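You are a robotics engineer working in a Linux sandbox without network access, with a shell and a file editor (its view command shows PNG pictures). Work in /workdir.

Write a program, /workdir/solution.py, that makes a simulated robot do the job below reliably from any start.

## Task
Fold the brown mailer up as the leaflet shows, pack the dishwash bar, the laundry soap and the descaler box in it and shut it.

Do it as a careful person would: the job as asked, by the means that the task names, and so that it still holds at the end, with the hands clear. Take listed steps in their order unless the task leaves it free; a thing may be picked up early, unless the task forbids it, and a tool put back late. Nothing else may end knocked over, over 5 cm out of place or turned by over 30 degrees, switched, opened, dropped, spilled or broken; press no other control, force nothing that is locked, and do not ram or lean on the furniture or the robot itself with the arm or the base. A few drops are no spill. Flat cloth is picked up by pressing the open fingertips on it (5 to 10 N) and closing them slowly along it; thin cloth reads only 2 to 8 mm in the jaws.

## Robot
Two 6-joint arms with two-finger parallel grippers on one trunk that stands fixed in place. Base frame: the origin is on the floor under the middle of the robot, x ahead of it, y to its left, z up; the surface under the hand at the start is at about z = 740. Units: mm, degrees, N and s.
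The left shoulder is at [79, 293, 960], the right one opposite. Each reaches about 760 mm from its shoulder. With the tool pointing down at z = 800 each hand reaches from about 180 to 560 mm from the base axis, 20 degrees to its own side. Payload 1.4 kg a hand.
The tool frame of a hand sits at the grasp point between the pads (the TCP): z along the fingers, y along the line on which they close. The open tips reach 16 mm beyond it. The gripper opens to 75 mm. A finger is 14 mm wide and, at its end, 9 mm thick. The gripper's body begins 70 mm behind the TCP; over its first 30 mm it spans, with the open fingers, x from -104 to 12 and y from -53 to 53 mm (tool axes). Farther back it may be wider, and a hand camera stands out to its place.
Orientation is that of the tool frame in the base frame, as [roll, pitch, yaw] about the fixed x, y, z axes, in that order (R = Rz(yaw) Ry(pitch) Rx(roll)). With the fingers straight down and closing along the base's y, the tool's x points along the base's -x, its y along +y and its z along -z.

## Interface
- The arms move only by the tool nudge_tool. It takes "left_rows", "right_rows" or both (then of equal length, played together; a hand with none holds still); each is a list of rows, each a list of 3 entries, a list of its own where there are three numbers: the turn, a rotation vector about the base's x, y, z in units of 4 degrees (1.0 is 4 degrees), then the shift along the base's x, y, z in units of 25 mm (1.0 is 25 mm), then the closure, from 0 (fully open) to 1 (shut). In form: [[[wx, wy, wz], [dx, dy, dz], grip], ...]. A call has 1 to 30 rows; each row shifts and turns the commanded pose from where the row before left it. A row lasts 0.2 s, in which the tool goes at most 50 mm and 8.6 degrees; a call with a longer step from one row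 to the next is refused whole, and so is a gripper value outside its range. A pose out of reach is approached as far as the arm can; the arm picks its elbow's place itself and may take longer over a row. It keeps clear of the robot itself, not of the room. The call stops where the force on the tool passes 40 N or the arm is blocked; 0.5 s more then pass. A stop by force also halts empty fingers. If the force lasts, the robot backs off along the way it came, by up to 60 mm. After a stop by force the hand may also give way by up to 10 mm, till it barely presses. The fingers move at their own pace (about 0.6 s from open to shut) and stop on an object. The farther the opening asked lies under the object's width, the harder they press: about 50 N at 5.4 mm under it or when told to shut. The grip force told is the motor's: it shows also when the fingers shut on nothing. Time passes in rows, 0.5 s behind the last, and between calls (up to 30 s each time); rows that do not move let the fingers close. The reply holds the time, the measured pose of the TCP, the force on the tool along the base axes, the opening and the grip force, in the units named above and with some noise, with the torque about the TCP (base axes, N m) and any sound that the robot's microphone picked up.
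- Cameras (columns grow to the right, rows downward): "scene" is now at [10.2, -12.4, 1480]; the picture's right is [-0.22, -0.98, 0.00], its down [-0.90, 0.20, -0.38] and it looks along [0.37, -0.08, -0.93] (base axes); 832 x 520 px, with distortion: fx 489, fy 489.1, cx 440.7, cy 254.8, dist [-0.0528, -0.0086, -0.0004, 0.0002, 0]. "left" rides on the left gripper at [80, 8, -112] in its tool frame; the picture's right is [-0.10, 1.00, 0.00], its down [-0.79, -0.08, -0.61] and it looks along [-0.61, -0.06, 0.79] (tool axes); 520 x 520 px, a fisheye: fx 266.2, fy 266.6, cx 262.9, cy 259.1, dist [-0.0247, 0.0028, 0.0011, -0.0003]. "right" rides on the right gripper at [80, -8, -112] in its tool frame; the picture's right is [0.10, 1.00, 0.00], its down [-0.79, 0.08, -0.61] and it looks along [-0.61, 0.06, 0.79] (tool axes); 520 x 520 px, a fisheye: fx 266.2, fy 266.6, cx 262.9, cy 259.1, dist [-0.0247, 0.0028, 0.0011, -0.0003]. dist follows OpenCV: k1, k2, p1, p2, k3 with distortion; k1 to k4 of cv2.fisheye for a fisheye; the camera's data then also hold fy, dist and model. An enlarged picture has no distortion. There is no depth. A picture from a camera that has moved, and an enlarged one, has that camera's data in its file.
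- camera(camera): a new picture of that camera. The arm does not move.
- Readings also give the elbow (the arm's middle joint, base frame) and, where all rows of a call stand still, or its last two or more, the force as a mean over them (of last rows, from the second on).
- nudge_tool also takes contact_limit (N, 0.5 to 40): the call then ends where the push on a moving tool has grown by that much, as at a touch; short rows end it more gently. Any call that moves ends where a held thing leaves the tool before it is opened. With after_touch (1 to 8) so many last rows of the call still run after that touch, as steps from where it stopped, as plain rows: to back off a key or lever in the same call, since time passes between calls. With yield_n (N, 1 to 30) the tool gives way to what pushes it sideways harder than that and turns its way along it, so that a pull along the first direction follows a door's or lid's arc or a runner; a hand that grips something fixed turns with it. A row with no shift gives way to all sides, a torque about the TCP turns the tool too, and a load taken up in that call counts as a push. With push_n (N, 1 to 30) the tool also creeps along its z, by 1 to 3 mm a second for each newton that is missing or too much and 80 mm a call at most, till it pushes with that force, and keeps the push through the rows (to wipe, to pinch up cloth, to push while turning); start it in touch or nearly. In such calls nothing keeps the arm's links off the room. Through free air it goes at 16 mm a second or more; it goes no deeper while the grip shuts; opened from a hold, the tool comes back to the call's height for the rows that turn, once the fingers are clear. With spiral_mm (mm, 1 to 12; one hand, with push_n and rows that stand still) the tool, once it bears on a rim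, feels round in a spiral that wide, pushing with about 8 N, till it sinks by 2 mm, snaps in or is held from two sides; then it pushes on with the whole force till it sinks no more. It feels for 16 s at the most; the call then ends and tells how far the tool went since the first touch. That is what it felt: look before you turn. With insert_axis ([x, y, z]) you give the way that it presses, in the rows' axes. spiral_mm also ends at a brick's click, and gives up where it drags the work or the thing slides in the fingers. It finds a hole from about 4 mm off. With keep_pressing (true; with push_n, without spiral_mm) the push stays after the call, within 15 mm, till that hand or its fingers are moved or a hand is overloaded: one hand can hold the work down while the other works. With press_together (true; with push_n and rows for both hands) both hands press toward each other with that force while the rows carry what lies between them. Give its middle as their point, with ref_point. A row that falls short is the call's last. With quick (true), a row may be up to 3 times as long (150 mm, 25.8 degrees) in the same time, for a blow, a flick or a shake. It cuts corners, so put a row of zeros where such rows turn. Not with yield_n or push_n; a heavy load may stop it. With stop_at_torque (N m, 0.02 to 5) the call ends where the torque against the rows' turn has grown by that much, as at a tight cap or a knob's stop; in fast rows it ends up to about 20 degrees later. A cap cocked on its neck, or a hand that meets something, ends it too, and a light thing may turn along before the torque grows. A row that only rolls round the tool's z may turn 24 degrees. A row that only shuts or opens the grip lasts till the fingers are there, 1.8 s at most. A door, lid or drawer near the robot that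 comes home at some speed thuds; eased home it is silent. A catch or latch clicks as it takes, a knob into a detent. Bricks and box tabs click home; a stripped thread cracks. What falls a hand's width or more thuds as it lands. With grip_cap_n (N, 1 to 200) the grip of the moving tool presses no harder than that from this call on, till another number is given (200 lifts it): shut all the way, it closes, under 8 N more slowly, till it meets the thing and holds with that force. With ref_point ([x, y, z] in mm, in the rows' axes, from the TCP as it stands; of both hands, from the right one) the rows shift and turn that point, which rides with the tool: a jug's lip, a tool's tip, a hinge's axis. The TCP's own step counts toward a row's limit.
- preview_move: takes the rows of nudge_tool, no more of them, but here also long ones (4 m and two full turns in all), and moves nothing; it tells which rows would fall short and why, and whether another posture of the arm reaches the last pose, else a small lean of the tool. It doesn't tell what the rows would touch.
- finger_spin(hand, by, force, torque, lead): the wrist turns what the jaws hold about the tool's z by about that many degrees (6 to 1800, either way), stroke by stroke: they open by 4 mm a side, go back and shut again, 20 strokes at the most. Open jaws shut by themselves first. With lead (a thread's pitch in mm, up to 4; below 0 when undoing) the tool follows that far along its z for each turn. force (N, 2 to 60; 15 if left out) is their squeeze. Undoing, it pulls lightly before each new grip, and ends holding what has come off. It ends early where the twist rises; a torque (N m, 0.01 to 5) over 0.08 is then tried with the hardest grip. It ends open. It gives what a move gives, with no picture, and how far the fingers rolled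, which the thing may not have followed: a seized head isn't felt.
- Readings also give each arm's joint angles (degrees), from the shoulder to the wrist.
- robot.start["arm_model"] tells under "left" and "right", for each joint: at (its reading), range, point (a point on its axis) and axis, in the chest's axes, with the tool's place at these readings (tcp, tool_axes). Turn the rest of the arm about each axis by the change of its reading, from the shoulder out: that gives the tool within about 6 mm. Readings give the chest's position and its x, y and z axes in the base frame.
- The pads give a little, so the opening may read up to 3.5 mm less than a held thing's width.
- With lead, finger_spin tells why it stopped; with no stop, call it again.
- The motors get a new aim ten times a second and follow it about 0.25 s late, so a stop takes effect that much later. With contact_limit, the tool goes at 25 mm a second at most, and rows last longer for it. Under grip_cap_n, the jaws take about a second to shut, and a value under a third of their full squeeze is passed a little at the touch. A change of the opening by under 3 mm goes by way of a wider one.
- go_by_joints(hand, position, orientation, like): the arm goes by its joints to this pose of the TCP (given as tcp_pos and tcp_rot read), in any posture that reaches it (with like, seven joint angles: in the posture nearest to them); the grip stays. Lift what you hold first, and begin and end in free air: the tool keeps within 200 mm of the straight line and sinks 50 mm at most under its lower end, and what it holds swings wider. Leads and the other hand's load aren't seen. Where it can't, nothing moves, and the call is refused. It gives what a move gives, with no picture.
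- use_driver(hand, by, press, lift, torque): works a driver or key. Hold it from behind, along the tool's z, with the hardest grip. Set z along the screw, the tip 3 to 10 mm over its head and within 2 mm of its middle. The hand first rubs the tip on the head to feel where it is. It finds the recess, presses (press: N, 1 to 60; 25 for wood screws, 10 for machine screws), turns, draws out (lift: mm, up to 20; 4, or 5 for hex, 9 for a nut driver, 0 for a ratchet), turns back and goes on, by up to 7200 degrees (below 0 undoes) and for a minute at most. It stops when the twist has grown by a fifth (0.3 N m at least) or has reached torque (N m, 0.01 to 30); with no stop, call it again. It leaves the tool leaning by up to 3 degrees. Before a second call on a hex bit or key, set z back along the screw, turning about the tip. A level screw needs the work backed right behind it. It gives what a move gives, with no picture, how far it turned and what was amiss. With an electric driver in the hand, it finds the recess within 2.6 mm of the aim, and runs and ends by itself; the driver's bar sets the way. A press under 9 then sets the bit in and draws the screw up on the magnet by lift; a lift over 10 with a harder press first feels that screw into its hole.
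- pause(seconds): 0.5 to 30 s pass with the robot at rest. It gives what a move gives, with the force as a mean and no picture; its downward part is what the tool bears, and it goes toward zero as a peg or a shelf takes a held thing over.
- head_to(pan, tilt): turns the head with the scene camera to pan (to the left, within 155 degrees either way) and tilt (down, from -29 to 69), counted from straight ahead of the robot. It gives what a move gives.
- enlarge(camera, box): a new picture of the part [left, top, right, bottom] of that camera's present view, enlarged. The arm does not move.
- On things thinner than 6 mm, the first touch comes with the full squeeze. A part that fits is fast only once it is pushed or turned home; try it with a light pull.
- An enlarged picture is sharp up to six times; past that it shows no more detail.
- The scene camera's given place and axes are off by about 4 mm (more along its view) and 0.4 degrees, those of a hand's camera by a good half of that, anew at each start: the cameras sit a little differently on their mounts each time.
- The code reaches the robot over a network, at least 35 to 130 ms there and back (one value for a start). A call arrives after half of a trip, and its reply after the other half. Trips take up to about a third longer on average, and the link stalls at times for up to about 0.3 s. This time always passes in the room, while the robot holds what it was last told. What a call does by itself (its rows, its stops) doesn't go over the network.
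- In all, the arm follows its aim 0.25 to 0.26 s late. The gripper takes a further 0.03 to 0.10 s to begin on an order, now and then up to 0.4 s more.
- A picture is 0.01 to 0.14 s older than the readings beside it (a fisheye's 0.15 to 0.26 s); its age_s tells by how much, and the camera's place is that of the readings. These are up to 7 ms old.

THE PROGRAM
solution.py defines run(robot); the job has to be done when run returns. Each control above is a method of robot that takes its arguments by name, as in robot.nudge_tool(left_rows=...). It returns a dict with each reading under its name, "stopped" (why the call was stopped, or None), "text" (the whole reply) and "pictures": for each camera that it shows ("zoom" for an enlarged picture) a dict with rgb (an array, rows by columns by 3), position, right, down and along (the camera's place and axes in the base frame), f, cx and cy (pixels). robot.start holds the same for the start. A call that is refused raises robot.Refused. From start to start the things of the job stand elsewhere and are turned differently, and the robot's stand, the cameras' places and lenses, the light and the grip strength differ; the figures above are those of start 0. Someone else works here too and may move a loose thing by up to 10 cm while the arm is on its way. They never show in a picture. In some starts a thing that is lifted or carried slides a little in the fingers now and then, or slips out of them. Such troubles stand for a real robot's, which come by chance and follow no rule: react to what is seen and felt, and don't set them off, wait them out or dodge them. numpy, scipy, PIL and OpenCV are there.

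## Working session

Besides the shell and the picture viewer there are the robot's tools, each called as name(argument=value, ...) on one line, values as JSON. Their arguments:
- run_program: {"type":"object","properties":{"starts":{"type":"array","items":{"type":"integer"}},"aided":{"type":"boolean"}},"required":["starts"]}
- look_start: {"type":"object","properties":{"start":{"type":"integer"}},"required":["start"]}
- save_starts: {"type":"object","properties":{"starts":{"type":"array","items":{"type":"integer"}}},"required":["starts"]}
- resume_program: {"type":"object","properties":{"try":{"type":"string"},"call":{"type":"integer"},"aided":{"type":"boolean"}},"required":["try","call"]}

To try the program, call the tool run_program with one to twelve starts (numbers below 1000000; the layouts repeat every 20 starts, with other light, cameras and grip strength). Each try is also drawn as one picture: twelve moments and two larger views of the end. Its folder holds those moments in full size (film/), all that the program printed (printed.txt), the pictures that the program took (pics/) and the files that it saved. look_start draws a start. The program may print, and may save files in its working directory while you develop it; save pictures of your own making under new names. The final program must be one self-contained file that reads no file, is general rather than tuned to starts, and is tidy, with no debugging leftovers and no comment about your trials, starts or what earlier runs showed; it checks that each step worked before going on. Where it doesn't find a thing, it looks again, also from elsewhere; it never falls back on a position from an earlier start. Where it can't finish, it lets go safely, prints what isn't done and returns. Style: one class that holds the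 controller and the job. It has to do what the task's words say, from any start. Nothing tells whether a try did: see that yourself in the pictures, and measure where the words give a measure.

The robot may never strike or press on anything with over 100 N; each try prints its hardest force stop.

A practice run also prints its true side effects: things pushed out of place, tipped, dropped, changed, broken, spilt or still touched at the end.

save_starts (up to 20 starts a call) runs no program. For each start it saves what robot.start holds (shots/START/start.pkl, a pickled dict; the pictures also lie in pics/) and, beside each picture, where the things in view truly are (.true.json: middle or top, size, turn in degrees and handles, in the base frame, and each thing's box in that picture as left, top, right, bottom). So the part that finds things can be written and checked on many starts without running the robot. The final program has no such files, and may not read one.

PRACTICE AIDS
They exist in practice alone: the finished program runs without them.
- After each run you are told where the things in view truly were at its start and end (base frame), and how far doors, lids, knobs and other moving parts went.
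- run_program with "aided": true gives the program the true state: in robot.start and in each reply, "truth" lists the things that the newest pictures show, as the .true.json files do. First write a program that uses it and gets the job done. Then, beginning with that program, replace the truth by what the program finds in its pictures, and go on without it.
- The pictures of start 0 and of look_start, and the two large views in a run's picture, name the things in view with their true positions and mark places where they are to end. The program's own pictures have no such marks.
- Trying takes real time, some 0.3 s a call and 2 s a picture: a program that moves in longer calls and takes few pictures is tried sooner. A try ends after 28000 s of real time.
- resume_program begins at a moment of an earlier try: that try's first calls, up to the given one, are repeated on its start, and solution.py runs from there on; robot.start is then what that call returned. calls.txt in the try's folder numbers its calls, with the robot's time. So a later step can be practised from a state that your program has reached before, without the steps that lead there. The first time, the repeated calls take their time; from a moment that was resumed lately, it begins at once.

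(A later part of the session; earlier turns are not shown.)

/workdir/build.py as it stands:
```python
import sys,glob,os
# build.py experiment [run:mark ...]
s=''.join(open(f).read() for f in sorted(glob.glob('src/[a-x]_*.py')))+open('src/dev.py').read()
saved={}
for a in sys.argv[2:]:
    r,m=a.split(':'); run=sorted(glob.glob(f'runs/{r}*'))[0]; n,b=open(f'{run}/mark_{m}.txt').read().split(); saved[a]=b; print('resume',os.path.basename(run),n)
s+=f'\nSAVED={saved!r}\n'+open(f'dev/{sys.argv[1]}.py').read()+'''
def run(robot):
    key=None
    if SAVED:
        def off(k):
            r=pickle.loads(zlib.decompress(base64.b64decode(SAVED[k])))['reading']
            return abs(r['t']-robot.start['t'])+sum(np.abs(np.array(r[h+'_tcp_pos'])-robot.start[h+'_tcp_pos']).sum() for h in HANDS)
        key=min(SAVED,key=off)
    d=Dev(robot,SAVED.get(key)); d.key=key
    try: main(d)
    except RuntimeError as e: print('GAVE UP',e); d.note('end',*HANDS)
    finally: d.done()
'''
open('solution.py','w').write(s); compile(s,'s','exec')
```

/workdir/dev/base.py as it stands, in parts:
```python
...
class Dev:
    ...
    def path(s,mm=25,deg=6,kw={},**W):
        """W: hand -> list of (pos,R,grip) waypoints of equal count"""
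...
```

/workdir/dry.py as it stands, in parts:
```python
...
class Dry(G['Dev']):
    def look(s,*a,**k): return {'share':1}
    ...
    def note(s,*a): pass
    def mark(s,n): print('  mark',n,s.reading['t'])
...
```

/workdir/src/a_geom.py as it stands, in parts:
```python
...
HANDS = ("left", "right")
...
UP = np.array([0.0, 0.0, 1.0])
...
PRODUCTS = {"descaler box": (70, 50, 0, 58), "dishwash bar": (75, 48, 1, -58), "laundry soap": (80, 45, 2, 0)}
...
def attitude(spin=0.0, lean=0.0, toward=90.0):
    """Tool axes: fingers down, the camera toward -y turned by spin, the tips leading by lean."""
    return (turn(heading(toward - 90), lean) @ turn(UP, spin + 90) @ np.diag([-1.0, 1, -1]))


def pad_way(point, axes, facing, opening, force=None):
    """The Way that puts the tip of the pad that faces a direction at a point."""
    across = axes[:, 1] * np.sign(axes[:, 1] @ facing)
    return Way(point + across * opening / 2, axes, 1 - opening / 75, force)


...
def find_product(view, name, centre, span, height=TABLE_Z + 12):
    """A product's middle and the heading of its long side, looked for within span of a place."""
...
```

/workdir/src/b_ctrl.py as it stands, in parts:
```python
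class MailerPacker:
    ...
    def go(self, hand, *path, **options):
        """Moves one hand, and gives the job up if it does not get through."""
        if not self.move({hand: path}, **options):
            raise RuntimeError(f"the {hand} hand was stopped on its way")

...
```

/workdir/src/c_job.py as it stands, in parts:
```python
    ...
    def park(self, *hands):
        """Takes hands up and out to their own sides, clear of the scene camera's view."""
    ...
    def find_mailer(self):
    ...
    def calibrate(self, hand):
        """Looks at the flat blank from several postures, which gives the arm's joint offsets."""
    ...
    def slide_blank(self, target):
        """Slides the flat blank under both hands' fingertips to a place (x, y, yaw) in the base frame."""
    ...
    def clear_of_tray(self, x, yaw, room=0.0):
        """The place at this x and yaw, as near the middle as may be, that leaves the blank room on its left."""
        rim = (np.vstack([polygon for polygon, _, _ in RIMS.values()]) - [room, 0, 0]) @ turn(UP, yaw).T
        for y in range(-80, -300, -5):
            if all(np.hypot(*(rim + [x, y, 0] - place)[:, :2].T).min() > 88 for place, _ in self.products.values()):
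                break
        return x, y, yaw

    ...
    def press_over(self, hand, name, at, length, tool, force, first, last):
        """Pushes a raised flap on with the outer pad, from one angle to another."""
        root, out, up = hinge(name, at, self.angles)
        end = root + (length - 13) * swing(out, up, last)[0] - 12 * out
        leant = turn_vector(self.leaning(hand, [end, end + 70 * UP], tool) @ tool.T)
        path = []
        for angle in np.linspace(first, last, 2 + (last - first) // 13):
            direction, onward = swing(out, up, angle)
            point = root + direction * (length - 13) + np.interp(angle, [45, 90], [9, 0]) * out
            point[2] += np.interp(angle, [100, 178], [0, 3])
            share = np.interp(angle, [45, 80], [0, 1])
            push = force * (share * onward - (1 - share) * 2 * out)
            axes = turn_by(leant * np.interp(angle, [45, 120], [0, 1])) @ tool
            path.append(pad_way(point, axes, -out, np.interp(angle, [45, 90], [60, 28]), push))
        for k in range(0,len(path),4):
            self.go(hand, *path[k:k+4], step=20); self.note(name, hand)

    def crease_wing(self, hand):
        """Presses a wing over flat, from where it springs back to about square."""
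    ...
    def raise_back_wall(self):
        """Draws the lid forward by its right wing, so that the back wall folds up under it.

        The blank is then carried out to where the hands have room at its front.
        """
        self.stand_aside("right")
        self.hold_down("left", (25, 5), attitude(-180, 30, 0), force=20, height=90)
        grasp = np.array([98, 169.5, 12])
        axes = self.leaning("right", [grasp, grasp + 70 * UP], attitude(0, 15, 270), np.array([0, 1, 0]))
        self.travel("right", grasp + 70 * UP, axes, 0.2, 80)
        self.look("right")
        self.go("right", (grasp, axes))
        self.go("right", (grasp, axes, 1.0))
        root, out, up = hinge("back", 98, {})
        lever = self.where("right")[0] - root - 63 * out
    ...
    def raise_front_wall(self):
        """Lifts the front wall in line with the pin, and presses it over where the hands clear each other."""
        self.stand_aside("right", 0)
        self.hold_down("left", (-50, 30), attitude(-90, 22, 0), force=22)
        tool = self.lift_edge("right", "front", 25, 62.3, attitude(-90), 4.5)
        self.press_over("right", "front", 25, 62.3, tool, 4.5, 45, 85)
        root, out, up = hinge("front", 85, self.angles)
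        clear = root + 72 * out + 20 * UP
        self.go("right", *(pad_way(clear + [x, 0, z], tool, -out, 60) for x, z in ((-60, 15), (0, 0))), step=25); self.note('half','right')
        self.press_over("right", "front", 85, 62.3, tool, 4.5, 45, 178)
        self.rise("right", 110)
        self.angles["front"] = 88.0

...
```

resume_program(try="036_start19", call=75, aided=true)

```text
start 19: the program ran to its end; ended at 148 s after 18 calls; force stops 1, the hardest at 40 N; side effects: parcel is still touched; picture: runs/044_start19/film.png
truly, at the start (base frame, mm): brown mailer middle [432.0, -200.0, 741.0], turned -97.0 degrees; dishwash bar middle [481.0, 129.0, 752.0], turned -93.0 degrees; brown mailer inside top [436.0, -201.0, 743.0], turned -97.0 degrees; laundry soap middle [566.0, 129.0, 752.0], turned -90.0 degrees; descaler box middle [651.0, 130.0, 752.0], turned -86.0 degrees; brown mailer front wall middle [335.0, -188.0, 741.0], turned to 0.0 degrees (shut 90.0, open 0.0); bath cleaner card middle [346.0, 474.0, 778.0], turned -90.0 degrees; brown mailer right front ear middle [320.0, -322.0, 741.0], turned to -0.0 degrees (shut 90.0, open 0.0); brown mailer left front ear middle [353.0, -54.0, 741.0], turned to -0.0 degrees (shut 90.0, open 0.0); brown mailer right outer wall middle [415.0, -339.0, 741.0], turned to 0.0 degrees (shut 90.0, open 0.0); floor wash card middle [346.0, 586.0, 778.0], turned -90.0 degrees; brown mailer left outer wall middle [450.0, -61.0, 741.0], turned to 0.0 degrees (shut 90.0, open 0.0); brown mailer right wall top middle [411.0, -374.0, 741.0], turned to 0.0 degrees (shut 90.0, open 0.0); brown mailer back wall middle [530.0, -212.0, 741.0], turned to -0.0 degrees (shut 90.0, open 0.0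); shelf divider middle [410.0, 297.0, 775.0], turned 0.0 degrees; brown mailer left wall top middle [454.0, -27.0, 741.0], turned to 0.0 degrees (shut 90.0, open 0.0)
truly, at the end (base frame, mm): brown mailer middle [381.0, -191.0, 741.0], turned -65.0 degrees; dishwash bar middle [481.0, 131.0, 752.0], turned -94.0 degrees; brown mailer inside top [385.0, -189.0, 743.0], turned -65.0 degrees; laundry soap middle [566.0, 131.0, 752.0], turned -90.0 degrees; descaler box middle [651.0, 130.0, 752.0], turned -87.0 degrees; brown mailer front wall middle [293.0, -231.0, 749.0], turned to 13.9 degrees (shut 90.0, open 0.0); brown mailer back wall middle [470.0, -150.0, 741.0], turned to 0.0 degrees (shut 90.0, open 0.0); brown mailer left outer wall middle [323.0, -63.0, 742.0], turned to 0.1 degrees (shut 90.0, open 0.0); brown mailer left back ear middle [413.0, -28.0, 742.0], turned to 0.1 degrees (shut 90.0, open 0.0); brown mailer left wall top middle [308.0, -32.0, 742.0], turned to 0.0 degrees (shut 90.0, open 0.0); brown mailer right front ear middle [350.0, -353.0, 749.0], turned to 0.0 degrees (shut 90.0, open 0.0); brown mailer left front ear middle [238.0, -108.0, 749.0], turned to -0.0 degrees (shut 90.0, open 0.0); brown mailer left inner wall middle [294.0, 0.0, 742.0], turned to -0.0 degrees (shut 90.0, open 0.0); brown mailer right outer wall middle [439.0, -318.0, 742.0], turned to 0.1 degrees (shut 90.0, open 0.0); brown mailer left lid wing middle [518.0, -20.0, 765.0], turned to 88.5 degrees (shut 90.0, open 0.0); brown mailer lid middle [558.0, -110.0, 742.0], turned to 0.0 degrees (shut 90.0, open 0.0)
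truly, parts that move: brown mailer front wall turns from 90 (shut) to 0 (open) degrees: 0 at the start, 0 to 29.9 on the way, 13.9 at the end; brown mailer right front ear turns from 90 (shut) to 0 (open) degrees: -0 at the start, -0 to -0 on the way, 0 at the end; brown mailer left front ear turns from 90 (shut) to 0 (open) degrees: -0 at the start, -0 to -0 on the way, -0 at the end; brown mailer right outer wall turns from 90 (shut) to 0 (open) degrees: 0 at the start, 0 to 0.6 on the way, 0.1 at the end; brown mailer left outer wall turns from 90 (shut) to 0 (open) degrees: 0 at the start, 0 to 0.1 on the way, 0.1 at the end; brown mailer right wall top turns from 90 (shut) to 0 (open) degrees: 0 at the start, 0 to 0 on the way, -0 at the end; brown mailer back wall turns from 90 (shut) to 0 (open) degrees: -0 at the start, -0.1 to -0 on the way, 0 at the end; brown mailer left wall top turns from 90 (shut) to 0 (open) degrees: 0 at the start, 0 to 0.1 on the way, 0 at the end
  touch left [-50.  30.   3.] 1.2 lean 22 Fz 5.9
  look 84 right 128 0.90 chg [-8.6  4.3 -4.1  0.2  0.3  0. ] M [ 373.  -177.5  -69.8] rw=88 lw=88 f=1
  touch right [ 25.  -98.4   2.6] -3.5 lean 4 Fz 27.1
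88 lift r:[ 31.8 -75.9  21.3] lag[ -2. -49. -13.] F[ 3. -6. -4.] w75.0 [[371.0, -189.0, 742.0] -69.0  rlw=89? llw=89 fw=18]
90 lift r:[ 30.6 -70.7  26.9] lag[ -3. -46. -14.] F[-0. -9. -2.] w75.0 [[374.0, -189.0, 742.0] -68.0  rlw=89? llw=89 fw=25]
92 lift r:[ 29.3 -67.1  28.9] lag[ -4. -42. -12.] F[ 0. -8. -3.] w75.0 [[375.0, -189.0, 741.0] -67.0  rlw=89? llw=89 fw=30]
   STOP 93 stopped in row 2 (left hand): the force on the tool passed its limit at 40 N (the readings are from after the stop); the commanded pose is now the measured one
GAVE UP the right hand was stopped on its way
93 end l:[-41.7  36.7   3. ] lag[0. 0. 0.] F[2. 1. 6.] w0.2 r:[ 31.1 -73.8  28.5] lag[0. 0. 0.] F[ 1. -1.  1.] w52.5 [[381.0, -191.0, 741.0] -65.0  rlw=89? llw=88 fw=14]
```

```bash
cd /workdir; python3 - <<'E'
s=open('src/c_job.py').read()
def rep(a,b):
    global s
    assert a in s,a
    s=s.replace(a,b)
rep('''np.interp(angle, [45, 90], [60, 28])''','''np.interp(angle, [75, 135], [75, 30])''')
rep('''            point = root + direction * (length - 13) + np.interp(angle, [45, 90], [9, 0]) * out''','''            point = root + direction * length - np.interp(angle, [45, 70], [4, 12]) * (UP if angle < 90 else direction)''')
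rep('''        for k in range(0,len(path),4):
            self.go(hand, *path[k:k+4], step=20); self.note(name, hand)''','''        N=1 if name=='front' else 99
        for k in range(0,len(path),N):
            self.go(hand, *path[k:k+N], step=20); self.note(name, *HANDS[name!='front':])''')
rep('''tool, 4.5, 45, 85)''','''tool, 4.5, 45, 72)''')
rep('''pad_way(clear + [x, 0, z], tool, -out, 60) for x, z in ((-60, 15), (0, 0))''','''pad_way(clear + [x, 0, z], tool, -out, 75) for x, z in ((-60, 20), (0, 0))''')
rep('''(25, 5), attitude(-180, 30, 0)''','''(25, 15), attitude(-180, 30, 0)''')
rep('''force=22)
        tool''','''force=20)
        tool''')
open('src/c_job.py','w').write(s)
E
cat > dev/x1.py <<'E'
def main(d):
    if not d.key:
        view=d.find_mailer()
        d.products={n:find_product(view,n,(450,180),330) for n in PRODUCTS}
        d.calibrate('right'); d.park('right'); d.calibrate('left'); d.mark('cal')
        d.slide_blank(d.clear_of_tray(float(np.clip(d.state[18]-80,310,355)),-58)); d.mark('slid')
    d.crease_wing('right'); d.mark('rw')
    d.crease_wing('left'); d.mark('lw')
    d.raise_back_wall(); d.mark('z')
    d.raise_front_wall(); d.mark('front0'); d.look('right',loose={'front':12}); d.mark('front')
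E
python3 build.py x1 036_start19:slid && python3 dry.py && python3 build.py x1
```

```text
resume 036_start19 36
dry 036_start19:slid
  mark rw 79.4
  mark lw 103.6
  mark z 134.8
  mark front0 172.0
  mark front 172.0
```

run_program(starts=[14,19], aided=true)

```text
start 14: the program ran to its end; ended at 74 s after 48 calls; force stops 0; side effects: parcel lid is still touched; parcel right dust is still touched; picture: runs/045_start14/film.png
truly, at the start (base frame, mm): brown mailer middle [324.0, -141.0, 741.0], turned -85.0 degrees; dishwash bar middle [511.0, 231.0, 752.0], turned 101.0 degrees; brown mailer inside top [328.0, -141.0, 743.0], turned -85.0 degrees; laundry soap middle [428.0, 210.0, 752.0], turned 104.0 degrees; descaler box middle [346.0, 190.0, 752.0], turned 107.0 degrees; brown mailer left outer wall middle [312.0, -2.0, 741.0], turned to 0.0 degrees (shut 90.0, open 0.0); brown mailer back wall middle [422.0, -132.0, 741.0], turned to -0.0 degrees (shut 90.0, open 0.0); brown mailer front wall middle [227.0, -150.0, 741.0], turned to 0.0 degrees (shut 90.0, open 0.0); brown mailer left wall top middle [309.0, 33.0, 741.0], turned to 0.0 degrees (shut 90.0, open 0.0); brown mailer left back ear middle [409.0, 2.0, 741.0], turned to 0.0 degrees (shut 90.0, open 0.0); brown mailer left front ear middle [216.0, -15.0, 741.0], turned to -0.0 degrees (shut 90.0, open 0.0); bath cleaner card middle [246.0, 574.0, 778.0], turned -90.0 degrees; shelf divider middle [310.0, 397.0, 775.0], turned 0.0 degrees; brown mailer left inner wall middle [306.0, 67.0, 741.0], turned to 0.0 degrees (shut 90.0, open 0.0); shelf divider middle [360.0, 397.0, 775.0], turned 0.0 degrees; brown mailer right outer wall middle [336.0, -280.0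, 741.0], turned to 0.0 degrees (shut 90.0, open 0.0)
truly, at the end (base frame, mm): brown mailer middle [314.0, -130.0, 742.0], turned -62.0 degrees; dishwash bar middle [511.0, 231.0, 752.0], turned 101.0 degrees; brown mailer inside top [318.0, -128.0, 743.0], turned -62.0 degrees; laundry soap middle [428.0, 210.0, 752.0], turned 104.0 degrees; descaler box middle [346.0, 190.0, 752.0], turned 107.0 degrees; brown mailer right lid wing middle [524.0, -107.0, 754.0], turned to 147.0 degrees (shut 90.0, open 0.0); brown mailer lid middle [486.0, -39.0, 741.0], turned to 0.0 degrees (shut 90.0, open 0.0); brown mailer left lid wing middle [431.0, 68.0, 742.0], turned to 0.1 degrees (shut 90.0, open 0.0); brown mailer back wall middle [401.0, -84.0, 741.0], turned to -0.0 degrees (shut 90.0, open 0.0); brown mailer tuck flap middle [568.0, 4.0, 741.0], turned to 0.1 degrees (shut 90.0, open 0.0); brown mailer left back ear middle [337.0, 34.0, 742.0], turned to 0.1 degrees (shut 90.0, open 0.0); brown mailer right back ear middle [463.0, -204.0, 742.0], turned to 0.0 degrees (shut 90.0, open 0.0); brown mailer left outer wall middle [249.0, -6.0, 742.0], turned to 0.0 degrees (shut 90.0, open 0.0); picking tray middle [428.0, 210.0, 745.0], turned 104.0 degrees; brown mailer left wall top middle [233.0, 25.0, 742.0], turned to -0.0 degrees (shut 90.0, open 0.0); brown mailer right outer wall middle [379.0, -254.0, 742.0], turned to 0.0 degrees (shut 90.0, open 0.0)
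truly, parts that move: brown mailer left outer wall turns from 90 (shut) to 0 (open) degrees: 0 at the start, 0 to 0 on the way, 0 at the end; brown mailer back wall turns from 90 (shut) to 0 (open) degrees: -0 at the start, -0 to -0 on the way, -0 at the end; brown mailer front wall turns from 90 (shut) to 0 (open) degrees: 0 at the start, 0 to 0 on the way, 0 at the end; brown mailer left wall top turns from 90 (shut) to 0 (open) degrees: 0 at the start, 0 to 0 on the way, -0 at the end; brown mailer left back ear turns from 90 (shut) to 0 (open) degrees: 0 at the start, 0 to 0.1 on the way, 0.1 at the end; brown mailer left front ear turns from 90 (shut) to 0 (open) degrees: -0 at the start, -0 to -0 on the way, -0 at the end; brown mailer left inner wall turns from 90 (shut) to 0 (open) degrees: 0 at the start, 0 to 0 on the way, -0 at the end; brown mailer right outer wall turns from 90 (shut) to 0 (open) degrees: 0 at the start, 0 to 0 on the way, 0 at the end
  look 3 scene 345 0.99 chg [-7.7 -1.2  6.1 -0.  -0.4  0.4] M [ 318.2 -144.3  -84.4] 
  tips right True [ 1.6 -1.   1.5]
  look 7 right 197 0.99 chg [ 7.1  3.5  1.2  0.2 -2.1  1.1] M [ 317.3 -144.9  -84.4] 
  look 9 right 176 0.99 chg [-1.3 -2.2 -0.5 -0.2 -0.1  0.1] M [ 316.4 -144.2  -84.5] 
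  look 11 right 210 0.99 chg [-0.2  1.7  0.1  0.2  0.2 -0.1] M [ 316.8 -142.7  -84.5] 
  tips left True [ 3.5 -0.3 -2.4]
  look 16 left 200 0.99 chg [ 8.1  1.2  3.1 -1.7  1.9 -0.3] M [ 319.4 -145.   -84.6] 
  look 18 left 172 0.98 chg [ 1.6 -0.4 -0.   0.5  0.  -0. ] M [ 320.1 -146.   -84.7] 
  look 20 left 209 0.99 chg [ 0.6 -0.2  1.1  0.2  0.3 -0.1] M [ 320.7 -146.5  -84.8] 
MARK cal 20 t 31.8 [[324.0, -141.0, 741.0] -85.0  ]
  look 25 right 194 0.99 chg [ -8.7 -23.5   0.4   0.2   0.1  -7. ] M [ 309.2 -134.1  -65. ] 
  look 30 right 202 0.99 chg [ -5.4 -13.2   0.3   0.2   0.   -3.8] M [ 309.  -132.8  -61.8] 
MARK slid 30 t 45.3 [[314.0, -129.0, 741.0] -62.0  ]
  touch left [-55. 180.   3.] -2.8 lean 10 Fz 8.0
  look 40 right 121 0.94 chg [ 2.3 -2.8 -0.7 -0.1 -0.1 -0.1] M [ 310.9 -134.2  -62. ] rw=-0
  touch right [119.6 204.5   2.6] -0.0 lean 11 Fz 7.2
43 lift r:[104.4 204.2  18.8] lag[26.  4. -5.] F[ 7.  0. -1.] w75.0 [[314.0, -130.0, 742.0] -62.0  rlw=14]
45 lift r:[102.7 203.6  24.6] lag[27.  3. -4.] F[ 9.  4. -1.] w75.0 [[314.0, -130.0, 742.0] -62.0  rlw=21]
47 lift r:[101.7 204.1  24.8] lag[26.  4. -4.] F[ 7. -1. -0.] w75.1 [[314.0, -130.0, 742.0] -62.0  rlw=26]
   SHORT 48 right hand out of reach, approached as far as the arm can: row 9 (row 9: the arm would meet the other arm; short by 5.0 mm and 0.0 degrees)
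GAVE UP the right hand was stopped on its way
48 end l:[-57.5 178.1  -1.8] lag[16. -5. 13.] F[-3. -2. 14.] w0.0 r:[ 46.1 204.1  26.1] lag[0. 0. 0.] F[ 1. -4.  2.] w30.3 [[314.0, -130.0, 742.0] -62.0  rlw=147]

start 19: the program ran to its end; ended at 162 s after 116 calls; force stops 0; side effects: parcel right dust is still touched; picture: runs/045_start19/film.png
truly, at the start (base frame, mm): brown mailer middle [432.0, -200.0, 741.0], turned -97.0 degrees; dishwash bar middle [481.0, 129.0, 752.0], turned -93.0 degrees; brown mailer inside top [436.0, -201.0, 743.0], turned -97.0 degrees; laundry soap middle [566.0, 129.0, 752.0], turned -90.0 degrees; descaler box middle [651.0, 130.0, 752.0], turned -86.0 degrees; brown mailer front wall middle [335.0, -188.0, 741.0], turned to 0.0 degrees (shut 90.0, open 0.0); bath cleaner card middle [346.0, 474.0, 778.0], turned -90.0 degrees; brown mailer right front ear middle [320.0, -322.0, 741.0], turned to -0.0 degrees (shut 90.0, open 0.0); brown mailer left front ear middle [353.0, -54.0, 741.0], turned to -0.0 degrees (shut 90.0, open 0.0); brown mailer right outer wall middle [415.0, -339.0, 741.0], turned to 0.0 degrees (shut 90.0, open 0.0); floor wash card middle [346.0, 586.0, 778.0], turned -90.0 degrees; brown mailer left outer wall middle [450.0, -61.0, 741.0], turned to 0.0 degrees (shut 90.0, open 0.0); brown mailer right wall top middle [411.0, -374.0, 741.0], turned to 0.0 degrees (shut 90.0, open 0.0); brown mailer back wall middle [530.0, -212.0, 741.0], turned to -0.0 degrees (shut 90.0, open 0.0); shelf divider middle [410.0, 297.0, 775.0], turned 0.0 degrees; brown mailer left wall top middle [454.0, -27.0, 741.0], turned to 0.0 degrees (shut 90.0, open 0.0)
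truly, at the end (base frame, mm): brown mailer middle [366.0, -190.0, 741.0], turned -73.0 degrees; dishwash bar middle [481.0, 129.0, 752.0], turned -93.0 degrees; brown mailer inside top [370.0, -189.0, 743.0], turned -73.0 degrees; laundry soap middle [566.0, 129.0, 752.0], turned -90.0 degrees; descaler box middle [651.0, 130.0, 752.0], turned -86.0 degrees; brown mailer right lid wing middle [458.0, -264.0, 831.0], turned to 88.8 degrees (shut 90.0, open 0.0); brown mailer right back ear middle [449.0, -305.0, 765.0], turned to -12.5 degrees (shut 90.0, open 0.0); brown mailer right outer wall middle [406.0, -324.0, 742.0], turned to 0.1 degrees (shut 90.0, open 0.0); brown mailer lid middle [438.0, -168.0, 809.0], turned to -115.8 degrees (shut 90.0, open 0.0); brown mailer left lid wing middle [402.0, -77.0, 831.0], turned to 88.2 degrees (shut 90.0, open 0.0); brown mailer back wall middle [406.0, -178.0, 761.0], turned to 141.9 degrees (shut 90.0, open 0.0); brown mailer right wall top middle [416.0, -358.0, 742.0], turned to -0.0 degrees (shut 90.0, open 0.0); brown mailer right inner wall middle [426.0, -390.0, 742.0], turned to -0.0 degrees (shut 90.0, open 0.0); brown mailer left back ear middle [373.0, -48.0, 765.0], turned to -12.5 degrees (shut 90.0, open 0.0); brown mailer tuck flap middle [518.0, -145.0, 850.0], turned to 0.1 degrees (shut 90.0, open 0.0); brown mailer right front ear middle [312.0, -347.0, 742.0], turned to 0.0 degrees (shut 90.0, open 0.0)
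truly, parts that move: brown mailer front wall turns from 90 (shut) to 0 (open) degrees: 0 at the start, 0 to 0.1 on the way, 0.1 at the end; brown mailer right front ear turns from 90 (shut) to 0 (open) degrees: -0 at the start, -0 to -0 on the way, 0 at the end; brown mailer left front ear turns from 90 (shut) to 0 (open) degrees: -0 at the start, -0 to -0 on the way, 0 at the end; brown mailer right outer wall turns from 90 (shut) to 0 (open) degrees: 0 at the start, 0 to 0.1 on the way, 0.1 at the end; brown mailer left outer wall turns from 90 (shut) to 0 (open) degrees: 0 at the start, 0 to 0.1 on the way, 0.1 at the end; brown mailer right wall top turns from 90 (shut) to 0 (open) degrees: 0 at the start, 0 to 0 on the way, -0 at the end; brown mailer back wall turns from 90 (shut) to 0 (open) degrees: -0 at the start, -0.1 to 141.9 on the way, 141.9 at the end; brown mailer left wall top turns from 90 (shut) to 0 (open) degrees: 0 at the start, 0 to 0.1 on the way, 0.1 at the end
 F[-2.  4. 16.] w1.8 [[367.0, -190.0, 741.0] -74.0  bw=103 l=-78 rlw=89 llw=88?]
100 z114 r:[100.   73.8  82. ] lag[ 9. 49. 24.] F[-2.  4. 16.] w1.8 [[367.0, -190.0, 741.0] -74.0  bw=103 l=-78 rlw=89 llw=88?]
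101 z114 r:[100.   73.8  82.1] lag[ 9. 49. 25.] F[-1.  3. 17.] w1.8 [[367.0, -190.0, 741.0] -74.0  bw=103 l=-78 rlw=89 llw=88?]
102 z115 r:[100.1  72.4  82.4] lag[ 9. 47. 25.] F[ 0.  2. 16.] w1.8 [[367.0, -190.0, 741.0] -74.0  bw=105 l=-81 rlw=90 llw=88?]
103 z132 r:[98.8 55.5 72.1] lag[ 8. 30. 15.] F[ 0.  1. 10.] w1.8 [[367.0, -190.0, 741.0] -74.0  bw=126 l=-106 rlw=90 llw=88]
105 z146 r:[97.7 42.1 66. ] lag[ 5. 25. 21.] F[-1. -6. 23.] w1.7 [[365.0, -189.0, 741.0] -74.0  bw=140 l=-112 rbe=-6 rlw=88 lbe=-6 llw=88]
106 z144 r:[99.3 45.6 65.8] lag[ 5. 27. 26.] F[-2. -4. 15.] w1.7 [[366.0, -190.0, 741.0] -74.0  bw=142 l=-115 rbe=-11 rlw=89 lbe=-11 llw=88]
107 z145 r:[98.2 46.1 65.3] lag[ 4. 28. 25.] F[-1.  0. 10.] w1.6 [[366.0, -190.0, 741.0] -74.0  bw=142 l=-116 rbe=-12 rlw=88 lbe=-12 llw=88]
108 z145 r:[98.2 46.1 65.2] lag[ 4. 28. 25.] F[-1. -1. 10.] w1.6 [[366.0, -190.0, 741.0] -73.0  bw=142 l=-116 rbe=-12 rlw=89 lbe=-12 llw=88]
109 z145 r:[98.2 46.1 65.2] lag[ 4. 28. 25.] F[-0. -1. 10.] w1.6 [[366.0, -190.0, 741.0] -73.0  bw=142 l=-116 rbe=-12 rlw=89 lbe=-12 llw=88]
110 z145 r:[98.4 46.  65.4] lag[ 4. 28. 25.] F[0. 2. 7.] w1.6 [[366.0, -190.0, 741.0] -73.0  bw=142 l=-116 rbe=-12 rlw=89 lbe=-12 llw=88]
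111 z145 r:[98.4 46.  65.4] lag[ 4. 28. 25.] F[-0.  3.  8.] w1.6 [[366.0, -190.0, 741.0] -73.0  bw=142 l=-116 rbe=-12 rlw=89 lbe=-12 llw=88]
112 z145 r:[98.4 46.  65.4] lag[ 4. 28. 25.] F[0. 2. 8.] w1.6 [[366.0, -190.0, 741.0] -73.0  bw=142 l=-116 rbe=-12 rlw=89 lbe=-12 llw=88]
113 z145 r:[98.4 46.  65.4] lag[ 4. 28. 25.] F[0. 3. 8.] w1.6 [[366.0, -190.0, 741.0] -73.0  bw=142 l=-116 rbe=-12 rlw=89 lbe=-12 llw=88]
114 z145 r:[98.4 46.  65.4] lag[ 4. 28. 25.] F[1. 2. 7.] w1.6 [[366.0, -190.0, 741.0] -73.0  bw=142 l=-116 rbe=-12 rlw=89 lbe=-12 llw=88]
115 z145 r:[98.5 46.  65.4] lag[ 5. 28. 25.] F[1. 2. 8.] w1.6 [[366.0, -190.0, 741.0] -73.0  bw=142 l=-116 rbe=-12 rlw=89 lbe=-12 llw=88]
116 z145 r:[98.5 46.  65.4] lag[ 5. 28. 25.] F[-0.  2.  7.] w1.6 [[366.0, -190.0, 741.0] -73.0  bw=142 l=-116 rbe=-12 rlw=89 lbe=-12 llw=88]
GAVE UP the back wall does not fold
116 end l:[-99.4 -18.4 149. ] lag[ 1.  2. -1.] F[ 1. -0.  0.] w0.0 r:[98.5 46.  65.4] lag[ 5. 28. 25.] F[-0.  2.  7.] w1.6 [[366.0, -190.0, 741.0] -73.0  bw=142 l=-116 rbe=-12 rlw=89 lbe=-12 llw=88]
```

```bash
cd /workdir; sed -n '10,48p' runs/045_start19/printed.txt | cut -c1-160
```

```text
  look 19 left 184 0.98 chg [-0.5  2.4 -5.1  0.4  0.6  0. ] M [ 441.8 -190.8  -95.5] 
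  look 21 left 192 0.99 chg [-0.  -1.2 -2.7 -0.1  0.2  0.1] M [ 441.8 -191.1  -95.5] 
MARK cal 21 t 30.9 [[432.0, -200.0, 741.0] -97.0  ]
  look 26 right FAILED
  look 27 scene 262 0.93 chg [-1.3  3.  -0.  -0.  -0.  -0.1] M [ 399.6 -172.6  -82.1] 
  look 28 right 173 0.97 chg [-1.   2.3 -0.5 -0.1  0.6  0.2] M [ 398.8 -170.5  -81.8] 
  look 33 right 178 0.98 chg [  1.9  -7.9   1.2   0.    0.5 -14.7] M [ 373.4 -179.1  -72.5] 
  look 38 right 183 0.98 chg [  1.7  -6.5  -0.1  -0.1   0.5 -13.9] M [ 372.6 -180.3  -71.7] 
MARK slid 38 t 55.4 [[369.0, -192.0, 742.0] -74.0  ]
  touch left [-55. 180.   3.] 0.2 lean 29 Fz 1.0
  look 47 right 119 0.98 chg [ 8.6 -1.4 -0.5 -0.1  0.1  0.1] M [ 380.3 -181.1  -71.6] rw=-0
  touch right [119.6 204.1   2.5] 1.6 lean 20 Fz 9.4
50 lift r:[105.1 203.8  20.6] lag[29.  5. -4.] F[10.  6. -2.] w75.1 [[369.0, -191.0, 742.0] -73.0  rlw=15]
52 lift r:[103.4 202.6  24.6] lag[29.  3. -5.] F[ 6. -5. -1.] w74.9 [[369.0, -191.0, 742.0] -73.0  rlw=20]
54 lift r:[102.7 203.3  24.5] lag[28.  4. -5.] F[ 8.  3. -0.] w75.1 [[369.0, -191.0, 742.0] -73.0  rlw=24]
55 right wing r:[ 43.8 203.1   9.6] lag[3. 2. 6.] F[1. 1. 8.] w30.1 [[369.0, -191.0, 742.0] -73.0  rlw=172]
MARK rw 56 t 84.5 [[369.0, -191.0, 742.0] -73.0  rlw=89]
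  touch right [ 55. 180.   3.] 1.4 lean 17 Fz 8.2
  look 65 left 110 1.00 chg [-5.6  4.1 -4.3  0.1  0.5  0.6] M [ 377.5 -180.2  -70.8] rw=88 lw=-1
  touch left [-119.6  203.7    2.3] 1.8 lean 30 Fz 5.3
68 lift l:[-68.2 210.4  38.1] lag[-2.  2.  1.] F[-5. -2.  0.] w75.0 [[367.0, -189.0, 742.0] -72.0  rlw=88 llw=1]
  look 72 left 109 0.98 chg [ 0.2  1.9 -3.4  0.1  0.4  0.2] M [ 378.1 -179.7  -70.6] rw=89 lw=0
  touch left [-119.6  203.7    2.3] 2.2 lean 30 Fz 9.0
75 lift l:[-105.6  202.2   23.2] lag[-40.  -6. -14.] F[-7.  1. -2.] w75.0 [[367.0, -189.0, 742.0] -72.0  rlw=88 llw=17]
77 lift l:[-103.1  203.2   29.9] lag[-39.  -5. -13.] F[-9. -0. -0.] w75.0 [[368.0, -188.0, 742.0] -73.0  rlw=88 llw=25]
79 lift l:[-100.3  204.7   30.6] lag[-37.  -4. -12.] F[-8. -1.  1.] w75.0 [[368.0, -187.0, 742.0] -73.0  rlw=88 llw=31]
80 left wing r:[ 65.  180.7   1.6] lag[-2.  8. 12.] F[ 1.  1. 16.] w0.0 [[368.0, -187.0, 742.0] -73.0  rlw=88 llw=172]
MARK lw 81 t 121.8 [[368.0, -187.0, 742.0] -73.0  rlw=88 llw=91]
  touch left [25. 15.  3.] 2.9 lean 30 Fz 6.4
  look 89 right 171 0.94 chg [ 1.  -1.6 -1.4 -0.2  0.2 -0.6] M [ 379.4 -179.3  -71.1] rw=88 lw=89
92 z16 r:[ 98.7 164.2  37.1] lag[ 0.  1. -6.] F[ 0.  6. -9.] w1.8 [[368.0, -189.0, 741.0] -73.0  bw=16 l=-7 rlw=90 llw=88?]
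93 z31 r:[ 99.5 154.6  55.8] lag[ 2. 10. -3.] F[ 2.  8. -8.] w1.8 [[368.0, -189.0, 741.0] -73.0  bw=31 l=-15 rlw=90 llw=88?]
94 z47 r:[ 99.8 141.9  67.2] lag[ 3. 20.  2.] F[ 0.  7. -8.] w1.8 [[368.0, -189.0, 741.0] -74.0  bw=45 l=-28 rlw=90 llw=88?]
95 z65 r:[100.8 126.3  76.3] lag[ 6. 30.  6.] F[ 2. 10. -4.] w1.8 [[367.0, -190.0, 741.0] -74.0  bw=59 l=-42 rlw=90 llw=88?]
96 z85 r:[100.8 106.3  81.4] lag[ 9. 49. 14.] F[0. 7. 1.] w1.8 [[367.0, -190.0, 741.0] -74.0  bw=78 l=-61 rlw=90 llw=88?]
97 z102 r:[100.2  88.3  82.6] lag[ 9. 54. 20.] F[0. 7. 9.] w1.8 [[367.0, -190.0, 741.0] -74.0  bw=93 l=-74 rlw=90 llw=88?]
98 z112 r:[100.1  76.   82.6] lag[ 9. 50. 24.] F[-0.  3. 17.] w1.8 [[367.0, -190.0, 741.0] -74.0  bw=102 l=-78 rlw=90 llw=88?]
99 z114 r:[100.   73.8  82.1] lag[ 9. 49. 25.] F[-2.  4. 16.] w1.8 [[367.0, -190.0, 741.0] -74.0  bw=103 l=-78 rlw=89 llw=88?]
100 z114 r:[100.   73.8  82. ] lag[ 9. 49. 24.] F[-2.  4. 16.] w1.8 [[367.0, -190.0, 741.0] -74.0  bw=103 l=-78 rlw=89 llw=88?]
```

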